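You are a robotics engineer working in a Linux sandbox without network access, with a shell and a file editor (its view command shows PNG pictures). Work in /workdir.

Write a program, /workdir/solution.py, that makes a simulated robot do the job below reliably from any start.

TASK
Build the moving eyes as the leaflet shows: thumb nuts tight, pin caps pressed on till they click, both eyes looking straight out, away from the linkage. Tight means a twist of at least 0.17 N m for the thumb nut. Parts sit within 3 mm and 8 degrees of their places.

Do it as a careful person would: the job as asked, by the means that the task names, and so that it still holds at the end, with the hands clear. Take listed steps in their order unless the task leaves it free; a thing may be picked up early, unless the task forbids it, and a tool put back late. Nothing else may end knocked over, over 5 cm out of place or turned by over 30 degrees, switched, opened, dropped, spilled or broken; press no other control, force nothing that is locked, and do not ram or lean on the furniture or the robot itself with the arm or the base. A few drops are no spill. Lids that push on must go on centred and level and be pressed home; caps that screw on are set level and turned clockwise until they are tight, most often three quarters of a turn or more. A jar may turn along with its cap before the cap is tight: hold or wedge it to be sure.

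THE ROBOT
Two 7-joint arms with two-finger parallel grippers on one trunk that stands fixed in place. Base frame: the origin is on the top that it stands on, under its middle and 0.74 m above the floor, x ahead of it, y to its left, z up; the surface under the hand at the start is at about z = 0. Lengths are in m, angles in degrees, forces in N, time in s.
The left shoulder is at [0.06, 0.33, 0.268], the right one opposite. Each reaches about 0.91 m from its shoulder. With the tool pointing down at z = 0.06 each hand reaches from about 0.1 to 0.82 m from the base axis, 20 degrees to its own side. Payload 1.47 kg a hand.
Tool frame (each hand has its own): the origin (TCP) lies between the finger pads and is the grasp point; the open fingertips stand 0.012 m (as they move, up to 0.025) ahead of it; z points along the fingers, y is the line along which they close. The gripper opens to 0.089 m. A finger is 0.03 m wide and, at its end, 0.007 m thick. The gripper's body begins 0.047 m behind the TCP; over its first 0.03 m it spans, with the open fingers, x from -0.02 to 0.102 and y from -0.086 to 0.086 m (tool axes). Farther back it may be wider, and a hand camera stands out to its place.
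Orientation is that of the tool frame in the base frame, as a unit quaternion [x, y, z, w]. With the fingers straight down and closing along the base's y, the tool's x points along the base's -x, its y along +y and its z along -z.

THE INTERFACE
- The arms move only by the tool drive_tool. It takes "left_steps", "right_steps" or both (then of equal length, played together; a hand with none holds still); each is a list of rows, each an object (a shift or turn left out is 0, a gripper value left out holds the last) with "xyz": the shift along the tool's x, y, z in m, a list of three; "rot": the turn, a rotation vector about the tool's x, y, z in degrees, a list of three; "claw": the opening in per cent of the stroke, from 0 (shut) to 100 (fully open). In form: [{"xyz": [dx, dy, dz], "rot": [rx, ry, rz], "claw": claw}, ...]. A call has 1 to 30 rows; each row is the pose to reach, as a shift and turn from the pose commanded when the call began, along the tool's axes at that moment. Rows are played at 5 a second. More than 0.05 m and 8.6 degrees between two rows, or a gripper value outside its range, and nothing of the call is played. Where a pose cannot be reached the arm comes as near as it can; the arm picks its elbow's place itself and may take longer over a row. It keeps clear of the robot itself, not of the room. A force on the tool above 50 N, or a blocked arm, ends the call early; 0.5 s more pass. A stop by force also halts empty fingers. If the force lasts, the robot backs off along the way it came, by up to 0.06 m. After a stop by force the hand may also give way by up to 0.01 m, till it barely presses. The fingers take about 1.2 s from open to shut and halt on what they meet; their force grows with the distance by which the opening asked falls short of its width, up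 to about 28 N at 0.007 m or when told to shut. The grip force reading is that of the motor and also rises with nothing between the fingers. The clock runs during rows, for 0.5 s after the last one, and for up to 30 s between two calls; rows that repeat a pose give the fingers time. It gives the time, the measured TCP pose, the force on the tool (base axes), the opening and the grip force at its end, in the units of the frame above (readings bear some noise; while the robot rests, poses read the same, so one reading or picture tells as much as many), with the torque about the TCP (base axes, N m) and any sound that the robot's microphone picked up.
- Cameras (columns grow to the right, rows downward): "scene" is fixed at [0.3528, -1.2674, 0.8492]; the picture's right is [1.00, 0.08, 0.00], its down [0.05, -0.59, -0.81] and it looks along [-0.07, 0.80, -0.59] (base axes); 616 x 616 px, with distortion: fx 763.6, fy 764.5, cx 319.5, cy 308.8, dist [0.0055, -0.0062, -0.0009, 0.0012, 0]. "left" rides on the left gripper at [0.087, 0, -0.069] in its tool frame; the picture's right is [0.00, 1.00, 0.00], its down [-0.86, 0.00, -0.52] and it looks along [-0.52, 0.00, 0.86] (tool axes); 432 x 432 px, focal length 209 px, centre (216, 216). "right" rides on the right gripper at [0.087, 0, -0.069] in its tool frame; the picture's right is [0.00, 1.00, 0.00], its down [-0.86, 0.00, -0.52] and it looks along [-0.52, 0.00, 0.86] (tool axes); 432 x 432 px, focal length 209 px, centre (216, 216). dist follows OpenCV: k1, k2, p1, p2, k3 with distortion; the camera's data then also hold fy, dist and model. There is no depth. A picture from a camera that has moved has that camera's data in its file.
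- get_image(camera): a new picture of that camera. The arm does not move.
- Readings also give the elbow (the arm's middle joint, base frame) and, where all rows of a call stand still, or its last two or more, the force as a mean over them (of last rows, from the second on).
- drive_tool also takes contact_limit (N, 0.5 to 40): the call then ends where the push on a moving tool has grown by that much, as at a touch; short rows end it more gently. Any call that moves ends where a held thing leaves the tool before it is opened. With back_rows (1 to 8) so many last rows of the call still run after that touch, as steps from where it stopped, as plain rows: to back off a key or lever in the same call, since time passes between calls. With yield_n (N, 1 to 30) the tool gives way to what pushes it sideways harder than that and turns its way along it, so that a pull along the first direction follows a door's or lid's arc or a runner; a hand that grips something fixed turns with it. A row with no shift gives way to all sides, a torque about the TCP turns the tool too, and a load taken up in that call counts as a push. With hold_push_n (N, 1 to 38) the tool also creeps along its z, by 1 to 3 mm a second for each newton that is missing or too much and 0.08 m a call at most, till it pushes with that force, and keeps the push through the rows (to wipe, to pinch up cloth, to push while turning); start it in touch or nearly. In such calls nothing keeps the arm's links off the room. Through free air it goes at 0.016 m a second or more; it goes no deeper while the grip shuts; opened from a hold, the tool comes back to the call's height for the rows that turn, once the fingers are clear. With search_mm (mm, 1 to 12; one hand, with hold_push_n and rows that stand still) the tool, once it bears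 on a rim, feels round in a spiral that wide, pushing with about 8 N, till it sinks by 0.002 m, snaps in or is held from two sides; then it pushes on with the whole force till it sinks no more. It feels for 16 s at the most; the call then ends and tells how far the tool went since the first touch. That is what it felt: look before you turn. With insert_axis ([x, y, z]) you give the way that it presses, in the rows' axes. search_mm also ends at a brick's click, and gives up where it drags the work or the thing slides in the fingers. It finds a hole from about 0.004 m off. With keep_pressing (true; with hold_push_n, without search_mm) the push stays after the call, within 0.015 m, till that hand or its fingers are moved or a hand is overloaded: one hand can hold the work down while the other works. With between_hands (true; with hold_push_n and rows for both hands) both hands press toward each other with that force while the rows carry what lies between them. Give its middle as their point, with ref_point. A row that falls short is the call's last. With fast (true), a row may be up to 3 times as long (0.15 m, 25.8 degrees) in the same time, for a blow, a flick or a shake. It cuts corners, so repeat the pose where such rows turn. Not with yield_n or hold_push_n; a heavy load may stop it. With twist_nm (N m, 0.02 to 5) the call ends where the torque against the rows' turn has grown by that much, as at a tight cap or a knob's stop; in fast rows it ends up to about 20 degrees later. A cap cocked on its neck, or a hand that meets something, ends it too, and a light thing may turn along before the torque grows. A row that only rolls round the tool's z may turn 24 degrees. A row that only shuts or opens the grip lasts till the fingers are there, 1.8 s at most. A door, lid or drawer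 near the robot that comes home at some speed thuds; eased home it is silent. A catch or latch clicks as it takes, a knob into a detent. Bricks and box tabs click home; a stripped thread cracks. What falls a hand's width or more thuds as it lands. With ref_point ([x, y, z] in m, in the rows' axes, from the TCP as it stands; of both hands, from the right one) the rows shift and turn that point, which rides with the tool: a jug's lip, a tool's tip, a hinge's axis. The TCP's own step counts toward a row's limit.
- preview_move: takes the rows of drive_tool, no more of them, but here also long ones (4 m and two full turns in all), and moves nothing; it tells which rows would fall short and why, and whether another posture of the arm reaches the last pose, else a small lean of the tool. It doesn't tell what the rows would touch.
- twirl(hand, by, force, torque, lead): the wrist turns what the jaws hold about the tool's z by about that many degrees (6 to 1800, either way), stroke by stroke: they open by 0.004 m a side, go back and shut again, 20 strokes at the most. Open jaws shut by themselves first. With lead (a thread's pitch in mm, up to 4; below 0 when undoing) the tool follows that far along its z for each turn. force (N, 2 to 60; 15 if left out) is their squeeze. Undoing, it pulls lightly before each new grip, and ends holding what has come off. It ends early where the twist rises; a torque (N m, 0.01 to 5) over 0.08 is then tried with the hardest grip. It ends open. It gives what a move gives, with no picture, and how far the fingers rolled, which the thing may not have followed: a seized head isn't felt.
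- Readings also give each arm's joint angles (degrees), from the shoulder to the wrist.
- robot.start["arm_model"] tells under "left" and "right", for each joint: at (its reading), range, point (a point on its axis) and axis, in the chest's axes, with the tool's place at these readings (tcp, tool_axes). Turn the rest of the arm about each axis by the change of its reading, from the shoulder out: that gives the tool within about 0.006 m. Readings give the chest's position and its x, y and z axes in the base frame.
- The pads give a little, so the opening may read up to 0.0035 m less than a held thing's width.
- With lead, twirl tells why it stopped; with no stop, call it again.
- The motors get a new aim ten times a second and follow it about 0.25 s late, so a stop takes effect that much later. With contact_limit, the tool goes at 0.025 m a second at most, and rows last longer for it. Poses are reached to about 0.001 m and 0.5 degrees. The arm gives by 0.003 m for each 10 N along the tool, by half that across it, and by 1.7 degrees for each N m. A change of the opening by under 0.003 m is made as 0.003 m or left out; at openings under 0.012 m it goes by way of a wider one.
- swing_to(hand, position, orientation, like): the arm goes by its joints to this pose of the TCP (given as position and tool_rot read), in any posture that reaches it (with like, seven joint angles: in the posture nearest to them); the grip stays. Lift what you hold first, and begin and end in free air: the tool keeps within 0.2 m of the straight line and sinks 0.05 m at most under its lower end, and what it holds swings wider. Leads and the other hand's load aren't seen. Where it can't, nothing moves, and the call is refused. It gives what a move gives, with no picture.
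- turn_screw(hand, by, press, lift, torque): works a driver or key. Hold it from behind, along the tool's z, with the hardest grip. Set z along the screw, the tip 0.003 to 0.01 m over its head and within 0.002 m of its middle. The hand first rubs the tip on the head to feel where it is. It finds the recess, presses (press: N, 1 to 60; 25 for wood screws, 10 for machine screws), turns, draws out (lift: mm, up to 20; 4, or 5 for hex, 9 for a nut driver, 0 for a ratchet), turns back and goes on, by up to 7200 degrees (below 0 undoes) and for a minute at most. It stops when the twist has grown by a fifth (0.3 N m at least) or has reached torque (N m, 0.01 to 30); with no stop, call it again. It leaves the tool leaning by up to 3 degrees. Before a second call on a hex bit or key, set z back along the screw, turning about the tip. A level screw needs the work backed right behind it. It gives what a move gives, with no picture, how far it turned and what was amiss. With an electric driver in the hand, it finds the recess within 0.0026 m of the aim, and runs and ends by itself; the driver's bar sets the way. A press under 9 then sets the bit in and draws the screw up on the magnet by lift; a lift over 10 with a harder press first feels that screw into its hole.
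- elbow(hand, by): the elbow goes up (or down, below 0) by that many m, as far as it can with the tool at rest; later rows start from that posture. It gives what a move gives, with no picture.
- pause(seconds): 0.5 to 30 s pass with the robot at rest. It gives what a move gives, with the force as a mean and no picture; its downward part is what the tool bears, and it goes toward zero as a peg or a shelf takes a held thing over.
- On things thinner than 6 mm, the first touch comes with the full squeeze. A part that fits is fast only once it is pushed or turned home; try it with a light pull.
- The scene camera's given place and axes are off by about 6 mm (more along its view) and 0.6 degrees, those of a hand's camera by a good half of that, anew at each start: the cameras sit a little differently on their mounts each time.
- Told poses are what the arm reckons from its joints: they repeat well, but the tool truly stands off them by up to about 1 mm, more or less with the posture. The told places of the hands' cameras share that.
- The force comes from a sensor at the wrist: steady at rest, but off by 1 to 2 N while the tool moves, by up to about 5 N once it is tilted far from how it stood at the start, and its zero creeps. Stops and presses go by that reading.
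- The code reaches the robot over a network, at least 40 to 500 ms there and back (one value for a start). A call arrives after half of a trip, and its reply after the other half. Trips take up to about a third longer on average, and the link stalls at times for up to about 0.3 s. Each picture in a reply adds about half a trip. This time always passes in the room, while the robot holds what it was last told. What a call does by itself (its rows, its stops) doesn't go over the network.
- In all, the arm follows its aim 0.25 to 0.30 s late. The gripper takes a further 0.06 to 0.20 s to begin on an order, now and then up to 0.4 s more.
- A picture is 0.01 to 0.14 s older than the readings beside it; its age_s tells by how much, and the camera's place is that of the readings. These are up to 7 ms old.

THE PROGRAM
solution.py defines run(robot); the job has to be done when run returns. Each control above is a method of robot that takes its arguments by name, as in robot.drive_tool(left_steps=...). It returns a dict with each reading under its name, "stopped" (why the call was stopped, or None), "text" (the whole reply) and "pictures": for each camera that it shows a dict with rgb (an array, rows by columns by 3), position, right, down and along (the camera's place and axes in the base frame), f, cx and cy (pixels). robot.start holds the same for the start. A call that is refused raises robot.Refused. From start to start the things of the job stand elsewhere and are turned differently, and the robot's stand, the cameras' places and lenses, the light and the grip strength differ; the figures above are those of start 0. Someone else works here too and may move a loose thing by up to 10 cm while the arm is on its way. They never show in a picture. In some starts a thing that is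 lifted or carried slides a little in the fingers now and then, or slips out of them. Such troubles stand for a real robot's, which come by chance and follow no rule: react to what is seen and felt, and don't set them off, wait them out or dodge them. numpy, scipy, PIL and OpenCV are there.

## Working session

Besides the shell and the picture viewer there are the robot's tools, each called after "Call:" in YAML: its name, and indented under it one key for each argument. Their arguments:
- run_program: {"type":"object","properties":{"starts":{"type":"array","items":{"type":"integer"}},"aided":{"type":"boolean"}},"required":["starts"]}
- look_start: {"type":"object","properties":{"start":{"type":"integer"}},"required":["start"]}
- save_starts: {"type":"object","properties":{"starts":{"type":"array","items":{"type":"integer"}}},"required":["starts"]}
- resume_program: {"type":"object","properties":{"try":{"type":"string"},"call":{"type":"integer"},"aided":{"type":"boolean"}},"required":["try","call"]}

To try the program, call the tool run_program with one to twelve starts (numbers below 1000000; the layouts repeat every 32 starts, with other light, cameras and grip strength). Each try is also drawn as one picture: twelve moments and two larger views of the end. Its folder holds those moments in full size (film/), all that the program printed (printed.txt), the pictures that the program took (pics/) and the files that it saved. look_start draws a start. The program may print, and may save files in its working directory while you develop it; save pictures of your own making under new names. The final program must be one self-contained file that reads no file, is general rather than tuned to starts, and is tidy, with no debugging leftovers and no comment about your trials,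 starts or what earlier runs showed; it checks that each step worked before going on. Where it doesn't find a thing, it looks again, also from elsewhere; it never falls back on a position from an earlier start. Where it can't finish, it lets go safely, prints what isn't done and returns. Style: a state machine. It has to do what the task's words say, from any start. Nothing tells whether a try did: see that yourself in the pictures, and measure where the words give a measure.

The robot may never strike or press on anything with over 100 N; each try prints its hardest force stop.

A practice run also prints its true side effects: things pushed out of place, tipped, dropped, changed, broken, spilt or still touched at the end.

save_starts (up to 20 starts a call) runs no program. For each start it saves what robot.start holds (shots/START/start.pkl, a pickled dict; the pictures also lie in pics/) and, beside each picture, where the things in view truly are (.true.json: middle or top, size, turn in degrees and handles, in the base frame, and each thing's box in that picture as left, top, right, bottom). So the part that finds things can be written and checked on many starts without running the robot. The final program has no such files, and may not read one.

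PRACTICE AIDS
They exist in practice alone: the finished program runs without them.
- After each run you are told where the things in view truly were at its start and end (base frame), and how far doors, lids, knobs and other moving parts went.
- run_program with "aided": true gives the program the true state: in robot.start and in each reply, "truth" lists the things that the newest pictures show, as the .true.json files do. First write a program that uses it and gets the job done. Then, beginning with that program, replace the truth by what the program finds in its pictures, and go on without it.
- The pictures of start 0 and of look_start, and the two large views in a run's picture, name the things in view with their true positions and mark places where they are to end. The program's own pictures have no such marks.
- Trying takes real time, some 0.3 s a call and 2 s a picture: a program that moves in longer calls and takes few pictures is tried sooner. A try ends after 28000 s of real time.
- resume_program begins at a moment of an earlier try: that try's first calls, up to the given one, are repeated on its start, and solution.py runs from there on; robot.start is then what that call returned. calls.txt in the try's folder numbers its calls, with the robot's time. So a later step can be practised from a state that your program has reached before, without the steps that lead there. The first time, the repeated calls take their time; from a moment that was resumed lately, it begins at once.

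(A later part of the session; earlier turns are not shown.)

```bash
cd /workdir; cat src/h_motion.py src/g_rig.py
```

```text
# ---------------------------------------------------------------- free-air motion

LAST_JOINT_ROOM = 12
VIA_HEIGHTS = (0.0, 0.09, 0.125, 0.17, 0.24, 0.33)


def joined(*sets):
    """Several sets of spheres as one."""
    return tuple(np.concatenate(column) for column in zip(*sets))


def thinned(corners, step=0.044, turn=8.0):
    """The way through these corners, in as few poses as the limits of a row allow."""
    dense = [T for a, b in zip(corners, corners[1:]) for T in between(a, b, step / 4, turn / 4)]
    poses = [corners[0]]
    for T, after in zip(dense, dense[1:]):
        distance, angle = apart(poses[-1], after)
        if distance > step or angle > turn:
            poses.append(T)
    return poses[1:] + [corners[-1]]


def hand_gap(T, width, things, load=()):
    """The least gap between a hand at pose T, with the points of its load, and some (shape, pose)s."""
    points = carry(T, np.vstack([hand_points(round(width / MM)), np.reshape(load, (-1, 3))]))
    low, high = points.min(0) - 0.05, points.max(0) + 0.05
    gap = 0.05
    for shape, place in things:
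        corners = carry(place, shape.corners)
        if (corners.max(0) > low).all() and (corners.min(0) < high).all():
            near = points[points[:, 2] < corners[:, 2].max() + gap]
            gap = min(gap, shape.distance(carry(inverse(place), near)).min(initial=1.0))
    return gap


class Mover:
    """Plans and drives ways that keep a hand, its load and its arm off what stands around."""

    def __init__(self, rig):
        self.rig = rig
        self.room = []
        self.clutter = []
        self.loads = {hand: np.zeros((0, 3)) for hand in HANDS}

    def standing(self, hand):
        return joined(POLE, *self.rig.arms[hand].spheres(self.rig.joints(hand)))

    def column(self, hand):
        """The parts of an arm that cannot get out of the way, and the camera pole."""
        centres, radii = self.rig.arms[hand].spheres(self.rig.joints(hand))[0]
        return joined(POLE, (centres[:5], radii[:5]))

    def arm_gap(self, hand, joints, rival):
        """The least gap between an arm and the room, itself and a rival set of spheres."""
        inner, outer = self.rig.arms[hand].spheres(joints)
        gaps = [gap_between((inner[0][:6], inner[1][:6]), (outer[0][3:], outer[1][3:])),
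                gap_between(joined(inner, outer), rival)]
        centres, radii = np.vstack([inner[0][6:], outer[0][:6]]), np.r_[inner[1][6:], outer[1][:6]]
        gaps += [(shape.distance(carry(inverse(place), centres)) - radii).min() for shape, place in self.room]
        return min(gaps)

    def ease(self, hand, T):
        """How easily the arm takes a pose: from 1 down to 0, and 0 where it cannot."""
        arm = self.rig.arms[hand]
        joints = arm.solve(T)
        if joints is None:
            return 0.0
        spare = arm.limits[6, 1] - abs(joints[6]) - LAST_JOINT_ROOM
        gap = self.arm_gap(hand, joints, self.column(other(hand)))
        return float(np.clip(min(arm.slack(joints) / 20, spare / 25, gap / 0.04), 0, 1))

    def via(self, hand, T, height, drawn):
        """The pose lifted to a height and, if drawn, brought to an easy distance from the arm's base."""
        radius, bearing = self.rig.arms[hand].polar(carry(T, (0, 0, -0.25)))
        shift = np.clip(radius, 0.34, 0.52) - radius if drawn else 0.0
        bearing = math.radians(bearing)
        return flat(shift * math.cos(bearing), shift * math.sin(bearing), max(0.0, height - T[2, 3])) @ T

    def sweep(self, hand, first, last, radius):
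        """Poses from first to last by an even turn of the joints, at midway that far out if a radius is given."""
        arm = self.rig.arms[hand]
        stations = [arm.track(self.rig.joints(hand), first, steps=20), arm.solve(last)]
        if stations[0] is None or stations[1] is None:
            return None
        if radius:
            halfway = (stations[0] + stations[1]) / 2
            middle = arm.chain(halfway)[0]
            middle[:3, 3] = carry(flat(*arm.shoulder[:2], max(first[2, 3], last[2, 3]), arm.polar(middle[:3, 3])[1]),
                                  (radius, 0, 0))
            stations.insert(1, arm.track(halfway, middle, steps=20))
            if stations[1] is None:
                return None
        poses = []
        for a, b in zip(stations, stations[1:]):
            count = math.ceil(max(abs(b - a)[[0, 2, 6]].sum() / 12, abs(b - a).max() / 6, 1))
            poses += [arm.chain(a + (b - a) * k / count)[0] for k in range(1, count + 1)]
        return poses

    def ways(self, hand, goal):
        """Yields ways to the goal as lists of poses, the direct and low ones first."""
        start = self.rig.tool(hand)
        distance, angle = apart(start, goal)
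        if distance < 0.15 and angle < 100:
            yield between(start, goal)
        lowest = min(start[2, 3], goal[2, 3])
        for height in sorted({max(height, lowest) for height in VIA_HEIGHTS}):
            for drawn, radius, lift in ((False, 0, 0), (False, 0.3, 0), (False, 0.42, 0), (True, 0, 0), (True, 0.3, 0),
                                        (True, 0, 0.07), (True, 0.3, 0.07), (True, 0.42, 0.07)):
                first, last = self.via(hand, start, height, drawn), self.via(hand, goal, height, drawn)
                poses = self.sweep(hand, first, last, radius) if height > lowest or not lift else None
                if poses:
                    up, down = (raised(T, min(lift, via[2, 3] - T[2, 3])) for T, via in ((start, first), (goal, last)))
                    yield thinned([start, up, first, *poses, down, goal])

    def rehearse(self, hand, poses, rival):
        """The arm's joint angles along a way; None if it is out of reach or comes too near something."""
        arm, course = self.rig.arms[hand], [self.rig.joints(hand)]
        width, load, ends = self.rig.width(hand), self.loads[hand], (self.rig.tool(hand), poses[-1])
        groups = [(things, margin, np.array([hand_gap(T, width, things, load) for T in ends]))
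                  for things, margin in ((self.room, 0.022), (self.clutter, 0.015))]
        slack, gap = min(0.0, arm.slack(course[0]) - 1), min(0.0, self.arm_gap(hand, course[0], rival) - 2 * MM)
        for T in poses:
            joints = arm.track(course[-1], T)
            if joints is None or arm.slack(joints) < slack or abs(joints[6]) > arm.limits[6, 1] - 1:
                return None
            away = np.array([apart(T, end)[0] for end in ends])
            if self.arm_gap(hand, joints, rival) < gap or any(
                    hand_gap(T, width, things, load) < min(margin, *(gaps - 0.3 * abs(gaps) + 0.03 * away - MM))
                    for things, margin, gaps in groups):
                return None
            course.append(joints)
        return course

    def travel(self, hand, goal, onward=(), alone=False):
        """Takes the hand through free air to a pose from which it can go onward; unless alone, the other arm makes room."""
        rival = self.standing(other(hand)) if alone else self.column(other(hand))
        for attempt in range(2):
            tries = 0
            for poses in self.ways(hand, goal):
                course = self.rehearse(hand, poses, rival)
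                if course is None:
                    continue
                if (alone or self.make_room(hand, course)) and self.rig.in_reach(hand, [*poses, *onward]):
                    self.rig.follow(hand, poses)
                    self.raise_elbow(hand, 0.07)
                    return
                tries += 1
                if tries > 4:
                    break
            if attempt or not self.raise_elbow(hand, 0.02):
                raise NoWay(hand, [goal, *onward][-1])

    def make_room(self, hand, course):
        """Moves the other arm aside if it stands near this arm's course; tells whether the course is free."""
        swept = joined(*[part for joints in course[::2] + course[-1:] for part in self.rig.arms[hand].spheres(joints)])
        idle, arm = other(hand), self.rig.arms[other(hand)]
        gap = gap_between(joined(*arm.spheres(self.rig.joints(idle))), swept)
        if gap > 0.05:
            return True
        options = []
        for T, spheres in self.waiting_poses(idle):
            room = gap_between(spheres, swept)
            if room > max(gap + 0.015, 0.01):
                options.append((min(room, 0.15) + 0.2 * min(abs(T[1, 3]), 0.55) - 0.1 * T[0, 3], T))
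        for _, T in sorted(options, key=lambda option: -option[0])[:4]:
            try:
                self.travel(idle, T, alone=True)
                return True
            except NoWay:
                continue
        return gap > 0.005

    def waiting_poses(self, hand):
        """Yields folded, high poses of an arm, from facing inward round to where the room stops it."""
        arm, side = self.rig.arms[hand], 1 if hand == "left" else -1
        for height in (0.36, 0.52):
            for bearing in side * np.arange(-60, 101, 15):
                T = flat(*arm.shoulder[:2], 0, bearing) @ downward(0.29, 0, height, 180)
                joints = arm.solve(T)
                if hand_gap(T, STROKE, self.room) < 0.03 or self.arm_gap(hand, joints, POLE) < 0.005:
                    if side * bearing > -40:
                        break
                else:
                    yield T, joined(*arm.spheres(joints))

    def raise_elbow(self, hand, allowed):
        """Brings an elbow that has drifted aside by more than allowed back upright; tells whether it did."""
        arm = self.rig.arms[hand]
        upright = arm.solve(self.rig.tool(hand))
        if upright is None:
            return False
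        if np.linalg.norm(arm.chain(upright)[1][3] - arm.chain(self.rig.joints(hand))[1][3]) < allowed:
            return False
        try:
            self.rig.call("elbow", hand=hand, by=0.25)
        except Trouble:
            return False
        return True


# ---------------------------------------------------------------- the robot

STROKE = 0.089
NOMINAL_MOUNT = pose((0.0867, 0, -0.0694), np.array([[0, 1, 0], unit([-0.856, 0, -0.517]), unit([-0.517, 0, 0.856])]).T)


class Trouble(Exception):
    """A step did not go as planned; the job takes stock and tries again."""


class NoWay(Trouble):
    """A hand cannot be brought to a pose."""

    def __init__(self, hand, goal):
        super().__init__(f"the {hand} hand has no way to {np.round(goal[:3, 3], 3)}")
        self.hand, self.goal = hand, goal


def other(hand):
    return HANDS[1 - HANDS.index(hand)]


def between(A, B, step=0.04, turn=8.0):
    """Evenly spaced poses from after A to B."""
    shift, vector = difference(A, B)
    count = max(1, math.ceil(np.linalg.norm(shift) / step), math.ceil(np.linalg.norm(vector) / turn))
    return [A @ nudge(np.r_[shift, np.radians(vector)] * k / count) for k in range(1, count + 1)]


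class Rig:
    """The robot's controls, in terms of poses in the base frame."""

    def __init__(self, robot):
        self.robot, self.state = robot, robot.start
        chest = pose(robot.start["chest position"], np.array(robot.start["chest axes"]).T)
        self.arms = {hand: Kinematics(robot.start["arm_model"][hand], chest) for hand in HANDS}
        self.mounts = {hand: NOMINAL_MOUNT for hand in HANDS}

    def tool(self, hand):
        return pose(self.state[hand + "_position"], Rotation.from_quat(self.state[hand + "_tool_rot"]).as_matrix())

    def joints(self, hand):
        return np.array(self.state[hand + "_joint angles"], float)

    def width(self, hand):
        return self.state[hand + "_grip_width"]

    def force(self, hand):
        return np.array(self.state[hand + "_ft_force"], float)

    def call(self, control, **arguments):
        try:
            self.state = getattr(self.robot, control)(**arguments)
        except self.robot.Refused as refusal:
            raise Trouble(f"{control} was refused: {refusal}") from refusal
        return self.state

    def rows(self, hand, poses):
        """Rows for drive_tool, with turns that run on evenly past half a round."""
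        tool, rows, last = self.tool(hand), [], np.zeros(3)
        for T in poses:
            shift, turn = difference(tool, T)
            last = min(turn, turn - 360 * unit(turn), key=lambda vector: np.linalg.norm(vector - last))
            rows.append({"xyz": shift.tolist(), "rot": last.tolist()})
        return rows

    def drive(self, hand, rows, **options):
        return self.call("drive_tool", **{hand + "_steps": rows}, **options)

    def follow(self, hand, poses, rest=2):
        """Moves through free air along closely spaced poses and comes to rest at the last."""
        for first in range(0, len(poses), 19):
            part = poses[first:first + 19]
            path = [self.tool(hand), *between(self.tool(hand), part[0], 0.048, 8.4), *part[1:]]
            rows = self.rows(hand, path[1:] + part[-1:] * (rest if first + 19 >= len(poses) else 0))
            stopped = self.drive(hand, rows[:30])["stopped"] or ""
            distance, angle = apart(self.tool(hand), part[-1])
            if "left the tool" in stopped:
                raise Trouble(f"the part slipped out of the {hand} hand")
            if stopped or distance > 0.012 or angle > 4:
                if stopped:
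                    reached = np.argmin([np.dot(apart(self.tool(hand), T), (1, 0.005)) for T in path])
                    self.drive(hand, self.rows(hand, between(self.tool(hand), path[max(reached - 1, 0)], 0.02)))
                raise NoWay(hand, poses[-1])

    def line(self, hand, T, step=0.04, rest=2):
        self.follow(hand, between(self.tool(hand), T, step), rest)

    def in_reach(self, hand, poses):
        """Asks the robot whether it could move along these poses from where it stands."""
        keep = np.unique(np.linspace(0, len(poses) - 1, 30).round().astype(int))
        try:
            reply = self.robot.preview_move(**{hand + "_steps": self.rows(hand, [poses[k] for k in keep])})
        except self.robot.Refused:
            return False
        return "fall short" not in reply["text"]

    def grip(self, hand, width):
        return self.drive(hand, [{"claw": float(np.clip(100 * width / STROKE, 0, 100))}])

    def view_of(self, hand, picture):
        axes = Rotation.from_matrix(np.array([picture[name] for name in ("right", "down", "along")]).T).as_matrix()
        tool = pose(self.tool(hand)[:3, 3], axes @ NOMINAL_MOUNT[:3, :3].T)
        return View(picture, hand, tool, self.mounts[hand], self.width(hand), self.spheres(without=hand))

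    def look(self, hand):
        return self.view_of(hand, self.robot.get_image(camera=hand)["pictures"][hand])

    def spheres(self, without):
        """The whole robot as spheres, but for the forearm and gripper of one hand."""
        parts = [POLE, *self.arms[other(without)].spheres(self.joints(other(without))),
                 self.arms[without].spheres(self.joints(without))[0]]
        return tuple(np.concatenate(column) for column in zip(*parts))
```

```bash
cd /workdir; cat src/l_plan.py src/la_rescue.py
```

```text
# ---------------------------------------------------------------- choosing grasps and viewpoints

PICK_OPENING, RELEASE_OPENING, SQUEEZE = 12 * MM, 8 * MM, 8 * MM
APPROACH_HEIGHT = 0.075
MOST_LEAN_AT_SEAT = 22
LEANS = ((0,), (12, -12, 22, -22), (33, -33, 45, -45))
SKEWS = (0, 20, -20)


def grasp_pose(kind, hold, turn, lean):
    """The tool's pose in a part's frame. At turn 0 the camera is on its -x side; leaning pads take it near their low corner."""
    from_corner = 14 - 0.3 * abs(lean)
    tips = max(kind.tips * (abs(lean) <= MOST_LEAN_AT_SEAT), 1.8 + from_corner * abs(math.sin(math.radians(lean))))
    aside = (16 - from_corner) * np.sign(lean)
    return downward(hold * MM, 0, tips * MM, turn) @ turned(y=lean) @ flat(aside * MM, 0, -finger_reach(kind.width * MM))


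def finger_gap(T, width, things):
    """The least gap between a hand and some (shape, pose)s, also where a pin points at a finger's face."""
    fingers = finger_shape(round(width / MM))
    pins = [fingers.distance(carry(inverse(T) @ place, shape.corners)).min()
            for shape, place in things if isinstance(shape, Shape)]
    return min([hand_gap(T, width, things)] + pins)


@dataclasses.dataclass(eq=False)
class Move:
    """How a part is taken, and how it is turned at its place or on which free spot it is set down."""
    score: float
    part: Part
    hand: str
    hold: float
    turn: float
    lean: float
    skew: float = 0.0       # the fingers come down askew by so much and turn the part as they shut
    seat_turn: float = 0.0
    spot: np.ndarray = None
    rest = np.eye(4)

    @property
    def grasp(self):
        return grasp_pose(self.part.kind, self.hold, self.turn, self.lean)

    @property
    def pick(self):
        """The tool's pose in the base frame as the fingers begin to shut."""
        return self.part.pose @ grasp_pose(self.part.kind, self.hold, self.turn + self.skew, self.lean)

    @property
    def width(self):
        return self.part.kind.width * MM

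    @property
    def opening(self):
        return self.width + 0.7 * abs(self.skew) * MM + PICK_OPENING


class Planner:
    """Chooses the hand, the grasp and, where one grasp cannot do both ends, a spot to change it."""

    def __init__(self, mover, bench):
        self.mover, self.bench = mover, bench
        self.failures = []

    def prospect(self, hand, T):
        """From 1 down to 0 at a pose in which this hand has already failed."""
        gaps = [apart(T, U) for failed, U in self.failures if failed == hand]
        return math.prod(1 - math.exp(-(distance / 0.04) ** 2) * (0.4 + 0.6 * math.exp(-(angle / 40) ** 2)) for distance, angle in gaps)

    def comfort(self, hand, T, width, things, wanted):
        """How well a hand fits in at a pose that it comes down to: from 1 down to 0, and 0 where it does not."""
        above = raised(T, APPROACH_HEIGHT)
        checks = (lambda: (carry(T, hand_points(round(width / MM)))[:, 2].min() + 0.3 * MM) / MM,
                  lambda: (hand_gap(T, width, self.bench.room) - MM) / 0.02, lambda: self.mover.ease(hand, T),
                  lambda: (finger_gap(T, width, things) - 0.5 * MM) / wanted, lambda: self.mover.ease(hand, above),
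                  lambda: (min(hand_gap(U, width, self.bench.room) for U in between(T, above, 0.04)) - MM) / 0.02)
        least = 1.0
        for check in checks:
            least = min(least, check())
            if least <= 0:
                return 0.0
        return least * self.prospect(hand, T)

    def at_table(self, move):
        """The comfort of taking a part where it lies."""
        return self.comfort(move.hand, move.pick, move.opening, self.bench.around(but=move.part) + self.bench.assembly(), 0.01)

    def at_seat(self, move, seat):
        """The comfort of fitting a part; a nut needs room for the strokes of the wrist as well."""
        kind = move.part.kind
        T = raised(seat, (min(kind.proud, 2) + 3.5) * MM) @ turned(z=move.seat_turn) @ move.grasp
        if abs(move.lean) > MOST_LEAN_AT_SEAT * (kind is not NUT) or move.hold not in kind.holds:
            return 0.0
        if kind is EYE and abs(wrap(move.turn - 180)) > 60:
            return 0.0
        if kind is NUT:
            return self.stroke(move.hand, T)[0]
        return self.comfort(move.hand, T, kind.width * MM + RELEASE_OPENING, self.bench.around(but=move.part) + self.bench.assembly(), 0.003)

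    def stroke(self, hand, T):
        """The comfort and the length in degrees of the best stroke that the wrist can make round a nut from a pose."""
        options, least = [(0.0, 60)], 1.0
        for roll in range(0, 151, 30):
            least = min(least, self.comfort(hand, T @ turned(z=roll), NUT.width * MM + PICK_OPENING, self.bench.around(), 0.003))
            if least <= 0:
                break
            if roll >= 60:
                options.append((least * roll / 150, roll))
        return max(options)

    def grasps(self, part, leans, awkward=False):
        """The moves by which a part can be taken, the best first; if awkward, also askew or by its ends."""
        kind, moves = part.kind, []
        turns, holds, skews = range(0, 360, 15 if kind.round else 180), kind.holds, SKEWS[:1]
        if awkward and not kind.round:
            end = round(kind.shape.corners[:, 0].max() / MM) - 15
            holds, skews = (*holds, end, -end), SKEWS
        for hand, *style in itertools.product(HANDS, holds, turns, leans, skews):
            move = Move(0.0, part, hand, *style)
            move.score = self.at_table(move) * (1 - abs(move.lean) / 60) * (1 - abs(move.skew) / 40)
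            if move.score > 0.02:
                moves.append(move)
        return sorted(moves, key=lambda move: -move.score)

    def direct(self, grasps, seat, known):
        """The best of these grasps that also fits the part, or None; known keeps the comforts at the seat."""
        best = None
        for grasp, seat_turn in ((grasp, turn) for grasp in grasps for turn in grasp.part.kind.like):
            if best and grasp.score < best.score:
                break
            move = dataclasses.replace(grasp, seat_turn=seat_turn)
            key = move.hand, move.lean, move.hold * (-1 if seat_turn == 180 else 1), (move.turn + seat_turn) % 360
            if key not in known:
                known[key] = self.at_seat(move, seat)
            move.score = min(move.score, known[key]) * (1 - self.awkwardness(move, seat))
            if known[key] > 0.03 and (best is None or move.score > best.score):
                best = move
        return best

    def awkwardness(self, move, seat):
        """A small cost for a wrist that is far turned, and for an iris that looks away from the camera."""
        shoulder = self.mover.rig.arms[move.hand]
        rolls = [wrap(yaw_of(T @ move.grasp) - shoulder.polar(T[:3, 3])[1])
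                 for T in (move.part.pose, seat @ turned(z=move.seat_turn))]
        rolls = [wrap(roll - 180) for roll in rolls]
        cost = (abs(rolls[0]) + abs(rolls[1]) + abs(rolls[0] - rolls[1])) / 4000
        return cost + (abs(wrap(move.turn - 180)) / 300 if move.part.kind is EYE else 0.0)

    def free_spots(self, hands, near):
        """Bare spots with room around them that these hands reach well, the best first."""
        bench, cells = self.bench, self.bench.relief.cells[::2, ::2]
        bare = ndimage.distance_transform_edt(bench.relief.bare)[::2, ::2] * Relief.STEP
        cells, bare = cells[bare > 0.03], bare[bare > 0.03]
        room = np.min([shape.distance(carry(inverse(T), cells + UP * 5 * MM)) for shape, T in bench.clutter() + bench.room], axis=0)
        radii = {hand: np.linalg.norm(cells[:, :2] - arm.shoulder[:2], axis=1) for hand, arm in self.mover.rig.arms.items()}
        reach = np.min([0.22 - abs(radii[hand] - 0.48) for hand in hands] + [radii[hand] - 0.2 for hand in HANDS] + [cells[:, 0] - 0.1], axis=0)
        scores = np.minimum(np.minimum(room, bare + 0.02), np.minimum(reach + 0.02, 0.085)) - 0.05 * np.linalg.norm(cells - near, axis=1)
        spots = []
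        for cell in cells[np.argsort(-np.where((room > 0.035) & (reach > 0), scores, -1))][:((room > 0.035) & (reach > 0)).sum()]:
            if len(spots) < 6 and all(np.linalg.norm(cell - spot) > 0.07 for spot in spots):
                spots.append(cell)
        return spots

    def set_down(self, move, spot, yaw):
        """The move that leaves the part on a spot, scored by how well it goes there."""
        place = flat(*spot[:2], 0, yaw) @ move.rest
        things = self.bench.clutter() + self.bench.room
        outline = carry(place, move.part.kind.shape.corners) + UP * 5 * MM
        gap = min(shape.distance(carry(inverse(T), outline)).min() for shape, T in things if T is not move.part.pose)
        comfort = self.comfort(move.hand, place @ move.grasp, move.opening, self.bench.around(but=move.part) + self.bench.assembly(), 0.01)
        return dataclasses.replace(move, spot=place, score=min(move.score, comfort, gap / 0.025))

    def relay(self, grasps, seat, known, leans):
        """The best move that sets a part down where a second grasp can fit it, or None."""
        firsts = [move for hand in HANDS for move in [move for move in grasps if move.hand == hand][:1]]
        best = None
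        for first, hands in ((first, {first.hand, hand}) for first in firsts for hand in HANDS):
            for spot in self.free_spots(hands, first.part.pose[:3, 3])[:3]:
                for move in sorted((self.set_down(first, spot, yaw) for yaw in range(0, 360, 30)), key=lambda move: -move.score):
                    if move.score < (1.15 * best.score if best else 0.02):
                        break
                    there = dataclasses.replace(first.part, pose=move.spot)
                    onward = self.direct(self.grasps(there, leans), seat, known)
                    if onward and (best is None or min(move.score, onward.score) > best.score):
                        best = dataclasses.replace(move, score=min(move.score, onward.score))
                    if first.part.kind.like is ANY_TURN:
                        break
                if best and best.score > 0.7 * first.score:
                    return best
        return best

    def choose(self, step):
        """The best move toward a step, or None. Plain grasps are weighed first, and awkward ones only at need."""
        seat, known = self.bench.plate @ self.bench.seat(step), {}
        parts = sorted((part for part in self.bench.loose if part.kind is step.kind), key=lambda part: -part.trust)
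        grasps, moves = {part: [] for part in parts}, []
        for leans in LEANS[:2]:
            for part in parts:
                grasps[part] = sorted(grasps[part] + self.grasps(part, leans), key=lambda move: -move.score)
                moves += filter(None, [self.direct(grasps[part], seat, known)])
                if any(move.score > 0.45 and move.part.merit > 0.5 for move in moves):
                    return max(moves, key=lambda move: move.score + move.part.trust)
        for part in parts:
            if not grasps[part] or grasps[part][0].score < 0.4:
                grasps[part] = self.grasps(part, sum(LEANS, ()), awkward=True)
                moves += filter(None, [self.direct(grasps[part], seat, known)])
            relay = self.relay(grasps[part], seat, known, LEANS[0]) or self.relay(grasps[part], seat, known, LEANS[1])
            if relay:
                moves.append(dataclasses.replace(relay, score=0.6 * relay.score))
        return max(moves, key=lambda move: move.score, default=None)


class Scout:
    """Chooses where a camera should look next: at what was seen least, and where a part went missing."""

    def __init__(self, mover, bench):
        self.mover, self.bench = mover, bench
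        cells = table_grid(0.03, -0.02, 0.86, -0.72, 0.72).reshape(-1, 3)
        behind = carry(inverse(bench.floor), cells)[:, 1]
        reach = np.min([np.linalg.norm(cells[:, :2] - arm.shoulder[:2], axis=1) for arm in mover.rig.arms.values()], axis=0)
        self.cells = cells[(behind < 0.09) & (behind > -0.55) & (reach > 0.09) & (reach < 0.78)]
        self.wanted = np.ones(len(self.cells))
        self.stations = [station for hand in HANDS for station in self.stations_of(hand)]

    def in_sight(self, camera, spheres):
        """Which cells lie well within the picture from a camera pose, near and not behind the spheres."""
        x, y, z = carry(inverse(camera), self.cells).T
        across, down = abs(x) / np.maximum(z, 1e-3), y / np.maximum(z, 1e-3)
        rays = self.cells - camera[:3, 3]
        distances, offsets = np.linalg.norm(rays, axis=1), spheres[0] - camera[:3, 3]
        along = rays / distances[:, None] @ offsets.T
        behind = ((offsets ** 2).sum(1) - along ** 2 < (spheres[1] + 0.01) ** 2) & (along > 0) & (along < distances[:, None])
        framed = (across < 0.92) & (down > -0.92) & ((down < 0.15) | ((down < 0.55) & (across < 0.3)))
        return framed & (distances < 0.5) & ~behind.any(1)

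    def stations_of(self, hand):
        """Yields (hand, pose, cells in sight) for high poses all over an arm's reach."""
        arm = self.mover.rig.arms[hand]
        for radius, bearing, roll in itertools.product((0.3, 0.43, 0.56), range(-90, 91, 20), (45, 110, 180, 250, 315)):
            T = flat(*arm.shoulder[:2], 0, bearing) @ downward(radius, 0, 0.29, roll)
            if hand_gap(T, STROKE, self.bench.room) > 0.025 and self.mover.ease(hand, T) > 0.4:
                spheres = joined(self.mover.column(other(hand)), arm.spheres(arm.solve(T))[0])
                yield hand, T, self.in_sight(T @ NOMINAL_MOUNT, spheres)

    def close_ups(self, point):
        """(hand, pose, line of sight, worth) for the poses that show a point from near by."""
        things, options = self.bench.clutter(), []
        for hand, yaw, (back, height) in itertools.product(HANDS, range(0, 360, 30), ((0.04, 0.12), (0.07, 0.17), (0.15, 0.2), (-0.15, 0.17))):
            T = flat(*point[:2], 0, yaw) @ downward(-back, 0, height)
            if hand_gap(T, STROKE, self.bench.room + things) > 0.02 and (ease := self.mover.ease(hand, T)) > 0.15:
                options.append((hand, T, unit(point - (T @ NOMINAL_MOUNT)[:3, 3]), min(ease, 0.5) - height - 0.5 * abs(back)))
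        return options

    def note(self, view):
        seen = self.in_sight(view.camera, view.robot)
        seen[seen] = view.unhidden(self.cells[seen], self.bench.room + self.bench.assembly())
        self.wanted[seen] *= 0.01

    def doubt(self, point, radius):
        """Asks for new looks around a point."""
        self.wanted = np.maximum(self.wanted, 3 * np.exp(-(np.linalg.norm(self.cells[:, :2] - point[:2], axis=1) / radius) ** 2))

    def next_station(self, least=0.0):
        """Takes the most telling station off the list; None if none would show so many wanted cells."""
        weights = self.wanted * ~np.any([shape.distance(carry(inverse(T), self.cells + UP * MM)) < 0
                                         for shape, T in self.bench.room + self.bench.assembly()[:1]], axis=0)
        if self.bench.plate is not None:
            weights = weights * np.clip((0.75 - np.linalg.norm(self.cells - self.bench.plate[:3, 3], axis=1)) / 0.25, 0.02, 1)
        gains = [weights[seen].sum() for _, _, seen in self.stations]
        if not gains or max(gains) <= least:
            return None
        hand, T, seen = self.stations.pop(int(np.argmax(gains)))
        self.wanted[seen] *= 0.6
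        return hand, T


# ---------------------------------------------------------------- standing a fallen part up

@dataclasses.dataclass(eq=False)
class Rescue:
    """How a part that lies anyhow is taken, and in which pose it is let go."""
    score: float
    part: Part
    pick: np.ndarray
    width: float
    rest: np.ndarray        # its pose over the spot as it is let go
    hand: str = None
    spot: np.ndarray = None

    @property
    def grasp(self):
        return inverse(self.part.pose) @ self.pick

    @property
    def opening(self):
        return self.width + RELEASE_OPENING


def pinches(part):
    """Yields the nearly level lines along which a part can be pinched, with its width there and the points that bear."""
    kind, up = part.kind, part.pose[2, :3]
    body = np.vstack([solid.corners for solid in kind.shape.solids[:2 if kind is MOTOR else 1]])
    low, high = body.min(0), body.max(0)
    ticks = [np.linspace(a + MM, b - MM, round((b - a) / (2 * MM))) for a, b in zip(low, high)]
    options = [(axis, high[k] - low[k], itertools.product(*ticks[:k], [(low[k] + high[k]) / 2], *ticks[k + 1:]))
               for k, axis in enumerate(np.eye(3))]
    if kind.round:
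        waist = [kind.shape.solids[0].centre] if kind is EYE else [UP * z for z in ticks[2]]
        angles = math.atan2(up[0], -up[1]) + np.radians(np.arange(0, 180, 20))
        options = [(np.array([math.cos(a), math.sin(a), 0]), kind.width * MM, waist) for a in angles] + options[2:] * (kind is SPACER)
    for axis, width, points in options:
        if abs(axis @ up) < (0.3 if kind.round else 0.6) and width < STROKE - RELEASE_OPENING:
            yield part.pose[:3, :3] @ axis, width, carry(part.pose, list(points))


def clutches(line, width, points, hand, floor):
    """Yields tool poses that shut along a line on these points and keep the hand over a level, each with how firm it holds."""
    reach, anchors = finger_reach(width), []
    for point in sorted(points, key=lambda point: np.linalg.norm(point - points.mean(0))):
        if all(np.linalg.norm(point - anchor) > 0.3 * np.ptp(points, axis=0).max() for anchor in anchors):
            anchors.append(point)
    down = unit(line * line[2] - UP)
    for y, lean, anchor, aside, depth in itertools.product((line, -line), (-42, *range(-30, 71, 10)), anchors, (-12, -7, 0, 7, 12), (2, 5, 9)):
        T = pose(anchor, np.c_[np.cross(y, down), y, down]) @ turned(y=lean) @ flat(aside * MM, 0, depth * MM - reach)
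        T = raised(T, max(0.0, floor + 1.5 * MM - carry(T, hand)[:, 2].min()))
        x, _, z = carry(inverse(T), points).T
        inside = np.sort(np.minimum(0.015 - abs(x), reach - z))[-3:]
        yield T, np.clip(inside.mean() / (4 * MM), 0, 1) ** 0.5 * (1 - abs(x.mean()) / 0.2)


def landings(part, line):
    """Turns that bring a part toward upright before it is let go, and for each what it is worth once the part has settled."""
    corners = carry(pose(axes=part.pose[:3, :3]), part.kind.shape.corners - part.kind.middle)
    aside = unit(np.cross(line, UP))
    axes = [unit(np.cross(part.pose[:3, 2], UP) + 1e-6 * line)] if tilt_of(part.pose) < 160 else [line, -line, aside, -aside]
    turns, worths = [], []
    for axis in axes:
        angles = tilt_of(part.pose) % 3 + np.arange(-30, 151, 3)
        R = Rotation.from_rotvec(np.outer(angles, axis), degrees=True).as_matrix()
        heights = np.pad(-(R[:, 2] @ corners.T).min(1), 1, constant_values=1.0)
        rests = np.arange(len(angles))
        for _ in angles:
            rests += np.argmin([heights[rests + 1], heights[rests], heights[rests + 2]], axis=0).choose([0, -1, 1])
        tilts = np.degrees(np.arccos(np.clip(R[rests, 2] @ part.pose[:3, 2], -1, 1)))
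        gained = tilt_of(part.pose) - tilts
        worth = np.where(tilts < 10, 1.0, np.where(gained > 40, 0.02 if part.kind is EYE else 0.5, 0.02 * (gained > -10)))
        turns.append(R)
        worth = np.mean([ndimage.minimum_filter1d(worth, size) for size in (3, 5, 7, 9)], axis=0)
        worths.append(worth * np.clip(1 - abs(angles - angles[rests]) / 80, 0, 1))
    turns = np.vstack(turns)
    return turns, np.concatenate(worths), (turns[:, 2] @ corners.T).min(1)


def rescues(part):
    """The ways to take a part and let it go low over the table, judged by the hand's own shape alone; the best first."""
    middle, options = carry(part.pose, part.kind.middle), []
    for line, width, points in pinches(part):
        hand = hand_points(round((width + RELEASE_OPENING) / MM))
        hand = hand[ConvexHull(hand).vertices]
        turns, worths, feet = landings(part, line)
        for T, firmness in clutches(line, width, points, hand, max(0.0, carry(part.pose, part.kind.shape.corners)[:, 2].min())):
            if firmness > 0.6:
                falls = np.maximum(feet - (turns[:, 2] @ (carry(T, hand) - middle).T).min(1) + 1.5 * MM, 0)
                leans = np.degrees(np.arccos(np.clip(-turns[:, 2] @ T[:3, 2], -1, 1)))
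                scores = worths * np.exp(-falls / 0.014) * (falls < 0.025) * (leans < 75) * (1 - leans / 200)
                k = scores.argmax()
                rest = pose(UP * (falls[k] - feet[k]), turns[k] @ part.pose[:3, :3]) @ pose(-part.kind.middle)
                options.append(Rescue(scores[k] * firmness * (1 - (180 - tilt_of(T)) / 200), part, T, width, rest))
    return sorted((option for option in options if option.score > 0.01), key=lambda option: -option.score)


def plan_rescue(planner, part):
    """The best rescue that an arm can make among the things that stand around, or None."""
    bench, best = planner.bench, None
    things = bench.around(but=part) + bench.assembly()
    spots = {hand: planner.free_spots([hand], part.pose[:3, 3])[:4] for hand in HANDS}
    for option in rescues(part)[:2500]:
        if best and option.score < 1.2 * best.score:
            break
        room = (finger_gap(option.pick, option.opening, things + [(part.kind.shape, part.pose)]) - 0.5 * MM) / (2 * MM)
        if option.score * min(room, 1.0) <= (1.1 * best.score if best else 0.0):
            continue
        for hand in HANDS:
            move = dataclasses.replace(option, hand=hand, score=min(room, planner.comfort(hand, option.pick, option.opening, [], MM)))
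            for spot, yaw in itertools.product(spots[hand], range(0, 360, 45)):
                if option.score * math.sqrt(move.score) <= (1.1 * best.score if best else 0.0):
                    break
                found = planner.set_down(move, spot, yaw)
                found.score = option.score * math.sqrt(max(found.score, 0.0))
                if found.score > (best.score if best else 0.0):
                    best = found
    return best
```

```bash
cd /workdir; sed -n 1,330p src/m_job.py
```

```text
# ---------------------------------------------------------------- the job

TIGHT = 0.25            # N m
THREAD_PITCH = 1.0      # mm
MOST_PRESS = 44.0       # N
TRIES_PER_STEP = 20
LOOKS_PER_SEARCH = 14
PROBES = ((0, 0, 0), (0.8, 0, 0), (-0.8, 0, 0), (0, 0.7, 0), (0, -0.7, 0), (0, 0, 1), (0, 0, -1), (1.6, 0, 0), (-1.6, 0, 0),
          (0.8, 0.7, 0), (-0.8, -0.7, 0), (0.8, -0.7, 0), (-0.8, 0.7, 0))      # mm along and across the fingers, degrees


class GiveUp(Exception):
    """The job cannot be finished."""


State = enum.Enum("State", "ORIENT FIND_PLATE CALIBRATE REVIEW SURVEY CHOOSE SEARCH APPROACH GRASP SET_DOWN CARRY AIM INSERT "
                           "RUN_DOWN RELEASE PRESS VERIFY TIGHTEN RECOVER HUNT RESCUE RESUME INSPECT RETIRE END")


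class Job:
    """The state machine: each state is the method of its name and returns the next state."""

    def __init__(self, robot):
        self.rig = Rig(robot)
        self.mover = Mover(self.rig)
        self.bench = self.planner = self.scout = None
        self.first_views = []
        self.uncalibrated = list(HANDS)
        self.move = self.in_hand = self.missing = None
        self.slack_nuts = [step.name for step in STEPS if step.kind is NUT]
        self.tries = self.looks = self.insertions = 0
        self.doubtful, self.doubts = False, collections.Counter()

    def run(self):
        state = State.ORIENT
        while state is not State.END:
            try:
                state = getattr(self, state.name.lower())()
            except Trouble as trouble:
                print(f"{self.step.name if self.step else 'end'}, {state.name.lower()}: {trouble}")
                if isinstance(trouble, NoWay) and self.planner:
                    self.planner.failures.append((trouble.hand, trouble.goal))
                self.tries += 1
                state = State.RECOVER if self.tries <= TRIES_PER_STEP + 3 else State.RETIRE
            except GiveUp as reason:
                print(f"Giving up: {reason}.")
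                state = State.RETIRE
        undone = [step.name for step in STEPS if self.bench is None or step.name not in self.bench.fitted]
        print("Not done: " + ", ".join(undone) + "." if undone else "The moving eyes are built.")

    # ------------------------------------------------------------ helpers

    @property
    def step(self):
        """The first step of the leaflet that is not done."""
        return next((step for step in STEPS if self.bench is None or step.name not in self.bench.fitted), None)

    @property
    def hand(self):
        return self.move.hand

    @property
    def tool(self):
        return self.rig.tool(self.hand)

    def held(self):
        """The part in the hand as a list of (shape, pose)."""
        return [] if self.in_hand is None else [(self.move.part.kind.shape, self.tool @ self.in_hand)]

    def hold(self, in_hand):
        """Notes the pose of the part in the tool's frame, or None for an empty hand."""
        self.in_hand = in_hand
        points = [] if in_hand is None else carry(in_hand, self.move.part.kind.shape.edges[::6, :3])
        self.mover.loads[self.hand] = np.reshape(points, (-1, 3))

    def travel(self, hand, goal, *onward):
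        self.mover.room, self.mover.clutter = self.bench.room, self.bench.clutter()
        self.mover.travel(hand, goal, onward)

    def look_round(self, hand):
        """Takes a picture and learns from it what lies on the table."""
        view = self.rig.look(hand)
        if self.bench.plate is not None and hand not in self.uncalibrated and visible_share(view, self.bench.plate, self.bench.room) > 0.6:
            self.bench.follow_plate([view], self.held())
        shown = self.bench.take_in(view, self.held())
        self.scout.note(view)
        if self.missing:
            self.missing.note(view)
        self.mover.room = self.bench.room
        return view, shown

    def look_from(self, hand, T):
        """Looks round from a pose with the fingers wide open; None if the hand does not get there."""
        try:
            self.travel(hand, T)
        except NoWay:
            return None
        if self.rig.width(hand) < 0.8 * STROKE:
            self.rig.grip(hand, STROKE)
        return self.look_round(hand)[0]

    def look_at(self, point):
        """Views of a point from up to three sides."""
        options, views = self.scout.close_ups(point), []

        def worth(option):
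            hand, T, sight, worth = option
            fresh = min((np.linalg.norm(sight - unit(point - view.eye)) for view in views), default=0.0)
            return worth + min(fresh, 0.9) - 0.3 * apart(self.rig.tool(hand), T)[0]

        for _ in range(9):
            if options and len(views) < 3:
                options.sort(key=worth)
                hand, T, *_ = options.pop()
                views += filter(None, [self.look_from(hand, T)])
        return views

    def explore(self, least=0.0):
        """Looks from the most telling station that a hand gets to; None if there is none."""
        while station := self.scout.next_station(least):
            if view := self.look_from(*station):
                return view
        return None

    def lower(self, goal, limit, pace=3 * MM, via=()):
        """Moves gently toward a pose until it is reached or the push has grown by the limit; tells whether it touched."""
        pace = max(pace, apart(self.tool, goal)[0] / 25)
        rows = self.rig.rows(self.hand, [*via, *between([self.tool, *via][-1], goal, pace), goal])
        if self.rig.drive(self.hand, rows, contact_limit=limit)["stopped"]:
            self.check_held()
            return True
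        if apart(self.tool, goal)[0] > 4 * MM:
            raise NoWay(self.hand, goal)
        return False

    def close_in(self, goal):
        """Brings the open fingers gently round a part."""
        if self.lower(goal, 6) and apart(self.tool, goal)[0] > 2.5 * MM:
            self.planner.failures.append((self.hand, goal))
            raise Trouble("the fingers met something on the way down")

    def rise(self, height):
        self.rig.line(self.hand, raised(self.tool, height))

    def holding(self):
        return self.in_hand is not None and self.rig.width(self.hand) > self.move.width - SQUEEZE + 3.5 * MM

    def check_held(self):
        if self.in_hand is not None and not self.holding():
            raise Trouble(f"the {self.move.part.kind.name} is no longer in the hand")

    def squeeze(self):
        """Shuts the fingers on the part; opens them again if what they meet has not its width."""
        self.rig.grip(self.hand, self.move.width - SQUEEZE)
        width = self.rig.width(self.hand)
        if abs(width - self.move.width + MM) > 3.4 * MM:
            self.let_go(self.tool[:3, 3])
            raise Trouble(f"the fingers shut to {width / MM:.1f} mm")

    def let_go(self, point):
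        """Opens the fingers. The part counts as missing near a point until it has been seen again."""
        self.hold(None)
        self.missing = Hunt(self.bench, self.move.part.kind, point)
        self.rig.grip(self.hand, max(self.move.width + RELEASE_OPENING, self.rig.width(self.hand) + 4 * MM))

    def seat(self):
        """The place of the part in the hand, in the base frame."""
        return self.bench.plate @ self.bench.seat(self.step) @ turned(z=self.move.seat_turn)

    def seated_tool(self, turn=0.0):
        """The tool's pose with the held part in its place."""
        seat = self.seat()
        return flat(*seat[:3, 3], yaw_of(seat) + turn) @ inverse(self.in_hand)

    # ------------------------------------------------------------ getting to know the bench

    def orient(self):
        """Finds the plane of the leaflets, and with it the wall, from small steps of both cameras."""
        points = np.zeros((0, 3))
        for roll in (0, 70, 70, 70):
            for hand in HANDS:
                start = self.rig.tool(hand)
                if roll:
                    start = start @ turned(z=-roll * np.sign(self.rig.robot.start[hand + "_joint angles"][6]))
                    start = pose(self.first_views[3 * HANDS.index(hand)].tool[:3, 3], start[:3, :3])
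                    self.rig.line(hand, start)
                back = unit((self.rig.arms[hand].shoulder - start[:3, 3]) * [1, 1, 0])
                views = [self.rig.look(hand)]
                for k in (1, 2):
                    self.rig.line(hand, pose(k * (0.022 * back + 0.015 * UP)) @ start)
                    views.append(self.rig.look(hand))
                points = np.vstack([points, corner_points(views)])
                self.first_views += views
            floor, count = leaning_plane(points, np.arange(-200, 20, 0.5), 5 * MM)
            if count >= 25:
                break
        else:
            raise GiveUp("the leaflet is not to be seen")
        self.first_views = self.first_views[2::3]
        self.lay_out(floor, None)
        return State.FIND_PLATE

    def lay_out(self, floor, plate):
        """Starts the picture of the bench afresh from the first views."""
        tints = {hand: table_tint([view for view in self.first_views if view.hand == hand], floor) for hand in HANDS}
        self.bench = Bench(floor, tints, [np.zeros(3)] + [arm.shoulder for arm in self.rig.arms.values()])
        self.bench.plate, self.mover.room = plate, self.bench.room
        self.planner, self.scout = Planner(self.mover, self.bench), Scout(self.mover, self.bench)

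    def find_plate(self):
        """Looks for the plate, in the first pictures and then from elsewhere."""
        views = self.first_views if self.bench.plate is None else []
        looks = itertools.chain(views, (self.explore() for _ in range(LOOKS_PER_SEARCH)))
        found = (find_plate(view, self.bench.room, self.bench.fitted.values()) for view in looks if view)
        self.bench.plate = next((T for T in found if T is not None), None)
        if self.bench.plate is None:
            raise GiveUp("the plate is not to be seen")
        for view in views:
            self.bench.take_in(view)
        return State.CALIBRATE if self.uncalibrated else State.CHOOSE

    def calibrate(self):
        """Learns how a hand's camera sits on its mount by looking at the plate from several sides."""
        hand, centre = self.uncalibrated[0], self.bench.plate[:3, 3]
        arm, views = self.rig.arms[hand], []
        radius, bearing = arm.polar(centre)
        middle = flat(*arm.shoulder[:2], 0, bearing) @ flat(np.clip(radius, 0.3, 0.62))
        rolls = np.array([45, 135, 225, 315])[::1 if self.rig.joints(hand)[6] > 0 else -1]
        for roll, (ahead, aside, height) in zip(rolls, ((-0.03, 0.07, 0.23), (0.03, 0, 0.14), (-0.03, -0.07, 0.21), (0.03, 0, 0.13))):
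            for shift, turn, lift in itertools.product((0, 0.06, 0.12), (0, 25, -25), (0, 0.06)):
                T = middle @ flat(yaw=roll + turn) @ downward(ahead + shift, aside, height + lift)
                if self.planner.comfort(hand, T, STROKE, self.bench.clutter(), 0.03) > 0.3:
                    with contextlib.suppress(NoWay):
                        self.travel(hand, T)
                        views.append(self.look_round(hand)[0])
                        break
        views = [view for view in views if visible_share(view, self.bench.plate, self.bench.room) > 0.5]
        if len(views) >= 2:
            mount, plate, support = calibrate(views, self.bench.plate, self.bench.room)
            if support < 0.7 - 0.05 * self.tries:
                self.tries += 1
                if self.tries > 5:
                    raise GiveUp("the plate does not look as it should")
                return State.FIND_PLATE
            self.rig.mounts[hand], self.bench.plate = mount, plate
            self.first_views += views
        self.uncalibrated.remove(hand)
        return State.CALIBRATE if self.uncalibrated else State.REVIEW

    def review(self):
        """Goes through the pictures taken so far once more, now that the cameras' mounts are known."""
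        for view in self.first_views:
            view.mount = self.rig.mounts[view.hand]
        self.lay_out(foot_line(self.first_views, self.bench.tints, self.bench.floor), self.bench.plate)
        for view in self.first_views:
            self.bench.take_in(view)
            self.scout.note(view)
        return State.SURVEY

    def survey(self):
        """Looks over the table until little of it is unseen."""
        return State.SURVEY if self.explore(least=5.0) else State.CHOOSE

    # ------------------------------------------------------------ fetching a part

    def choose(self):
        """Picks a part, a hand and a grasp for the next step."""
        if self.tries > TRIES_PER_STEP:
            raise GiveUp("too many tries have failed")
        if self.missing:
            return State.HUNT
        if self.doubtful:
            return State.INSPECT
        if self.step is None:
            return State.RETIRE
        if self.slack_nuts and all(name in self.bench.fitted for name in self.slack_nuts):
            return State.TIGHTEN
        self.move = self.planner.choose(self.step)
        return State.APPROACH if self.move else State.SEARCH

    def search(self):
        """Looks again from elsewhere for a part that is missing or seems out of reach."""
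        self.looks += 1
        seen = [part for part in self.bench.loose if part.kind is self.step.kind]
        for part in seen:
            self.scout.doubt(part.pose[:3, 3], 0.08)
        if self.looks == LOOKS_PER_SEARCH // 2 and not seen:
            self.missing = Hunt(self.bench, self.step.kind, self.bench.plate[:3, 3])
        elif self.looks > LOOKS_PER_SEARCH or not self.explore():
            raise GiveUp(f"no {self.step.kind.name} was found within reach")
        return State.CHOOSE

    def sight(self, view, part, least):
        """Measures the part to be taken from near by; returns by what distance and angle it differs from the plan."""
        planned, kind = self.move.part.pose, part.kind
        T, support = seek(view, kind, part.pose, self.bench.assembly())
        if part not in self.bench.loose or support < least:
            self.bench.loose = [known for known in self.bench.loose if known is not part]
            self.scout.doubt(planned[:3, 3], 0.12)
            raise Trouble(f"the {kind.name} is not where it was")
        part.pose = flat(*T[:3, 3], yaw_of(planned) + kind.askew(T, planned))
        self.move.part = part
        return apart(part.pose, planned)

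    def approach(self):
        """Goes over the part and makes sure that it still lies there."""
        move, part, kind = self.move, self.move.part, self.move.part.kind
        self.travel(self.hand, raised(move.pick, APPROACH_HEIGHT), move.pick)
        self.rig.grip(self.hand, move.opening)
        view, shown = self.look_round(self.hand)
        seen = next((seen for seen in shown if seen.kind is kind and apart(seen.pose, part.pose)[0] < 0.02), part)
        distance, angle = self.sight(view, seen, 0.5)
        if distance > 0.012 or angle > 12 or self.planner.at_table(move) < min(0.3, 0.5 * move.score):
            self.tries += 0.5
            return State.CHOOSE
        return State.GRASP

    def grasp(self):
        """Goes down around the part, shuts the fingers and lifts it."""
        move, kind = self.move, self.move.part.kind
        self.rig.line(self.hand, raised(move.pick, kind.height + 0.012))
        self.close_in(move.pick)
        if self.sight(self.rig.look(self.hand), move.part, 0.4)[0] > 2.5 * MM:
            self.close_in(move.pick)
        self.bench.loose.remove(move.part)
        self.squeeze()
        in_hand = inverse(self.tool) @ move.part.pose @ flat(move.hold * MM) @ turned(z=move.skew) @ flat(-move.hold * MM)
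        if not kind.round:
```

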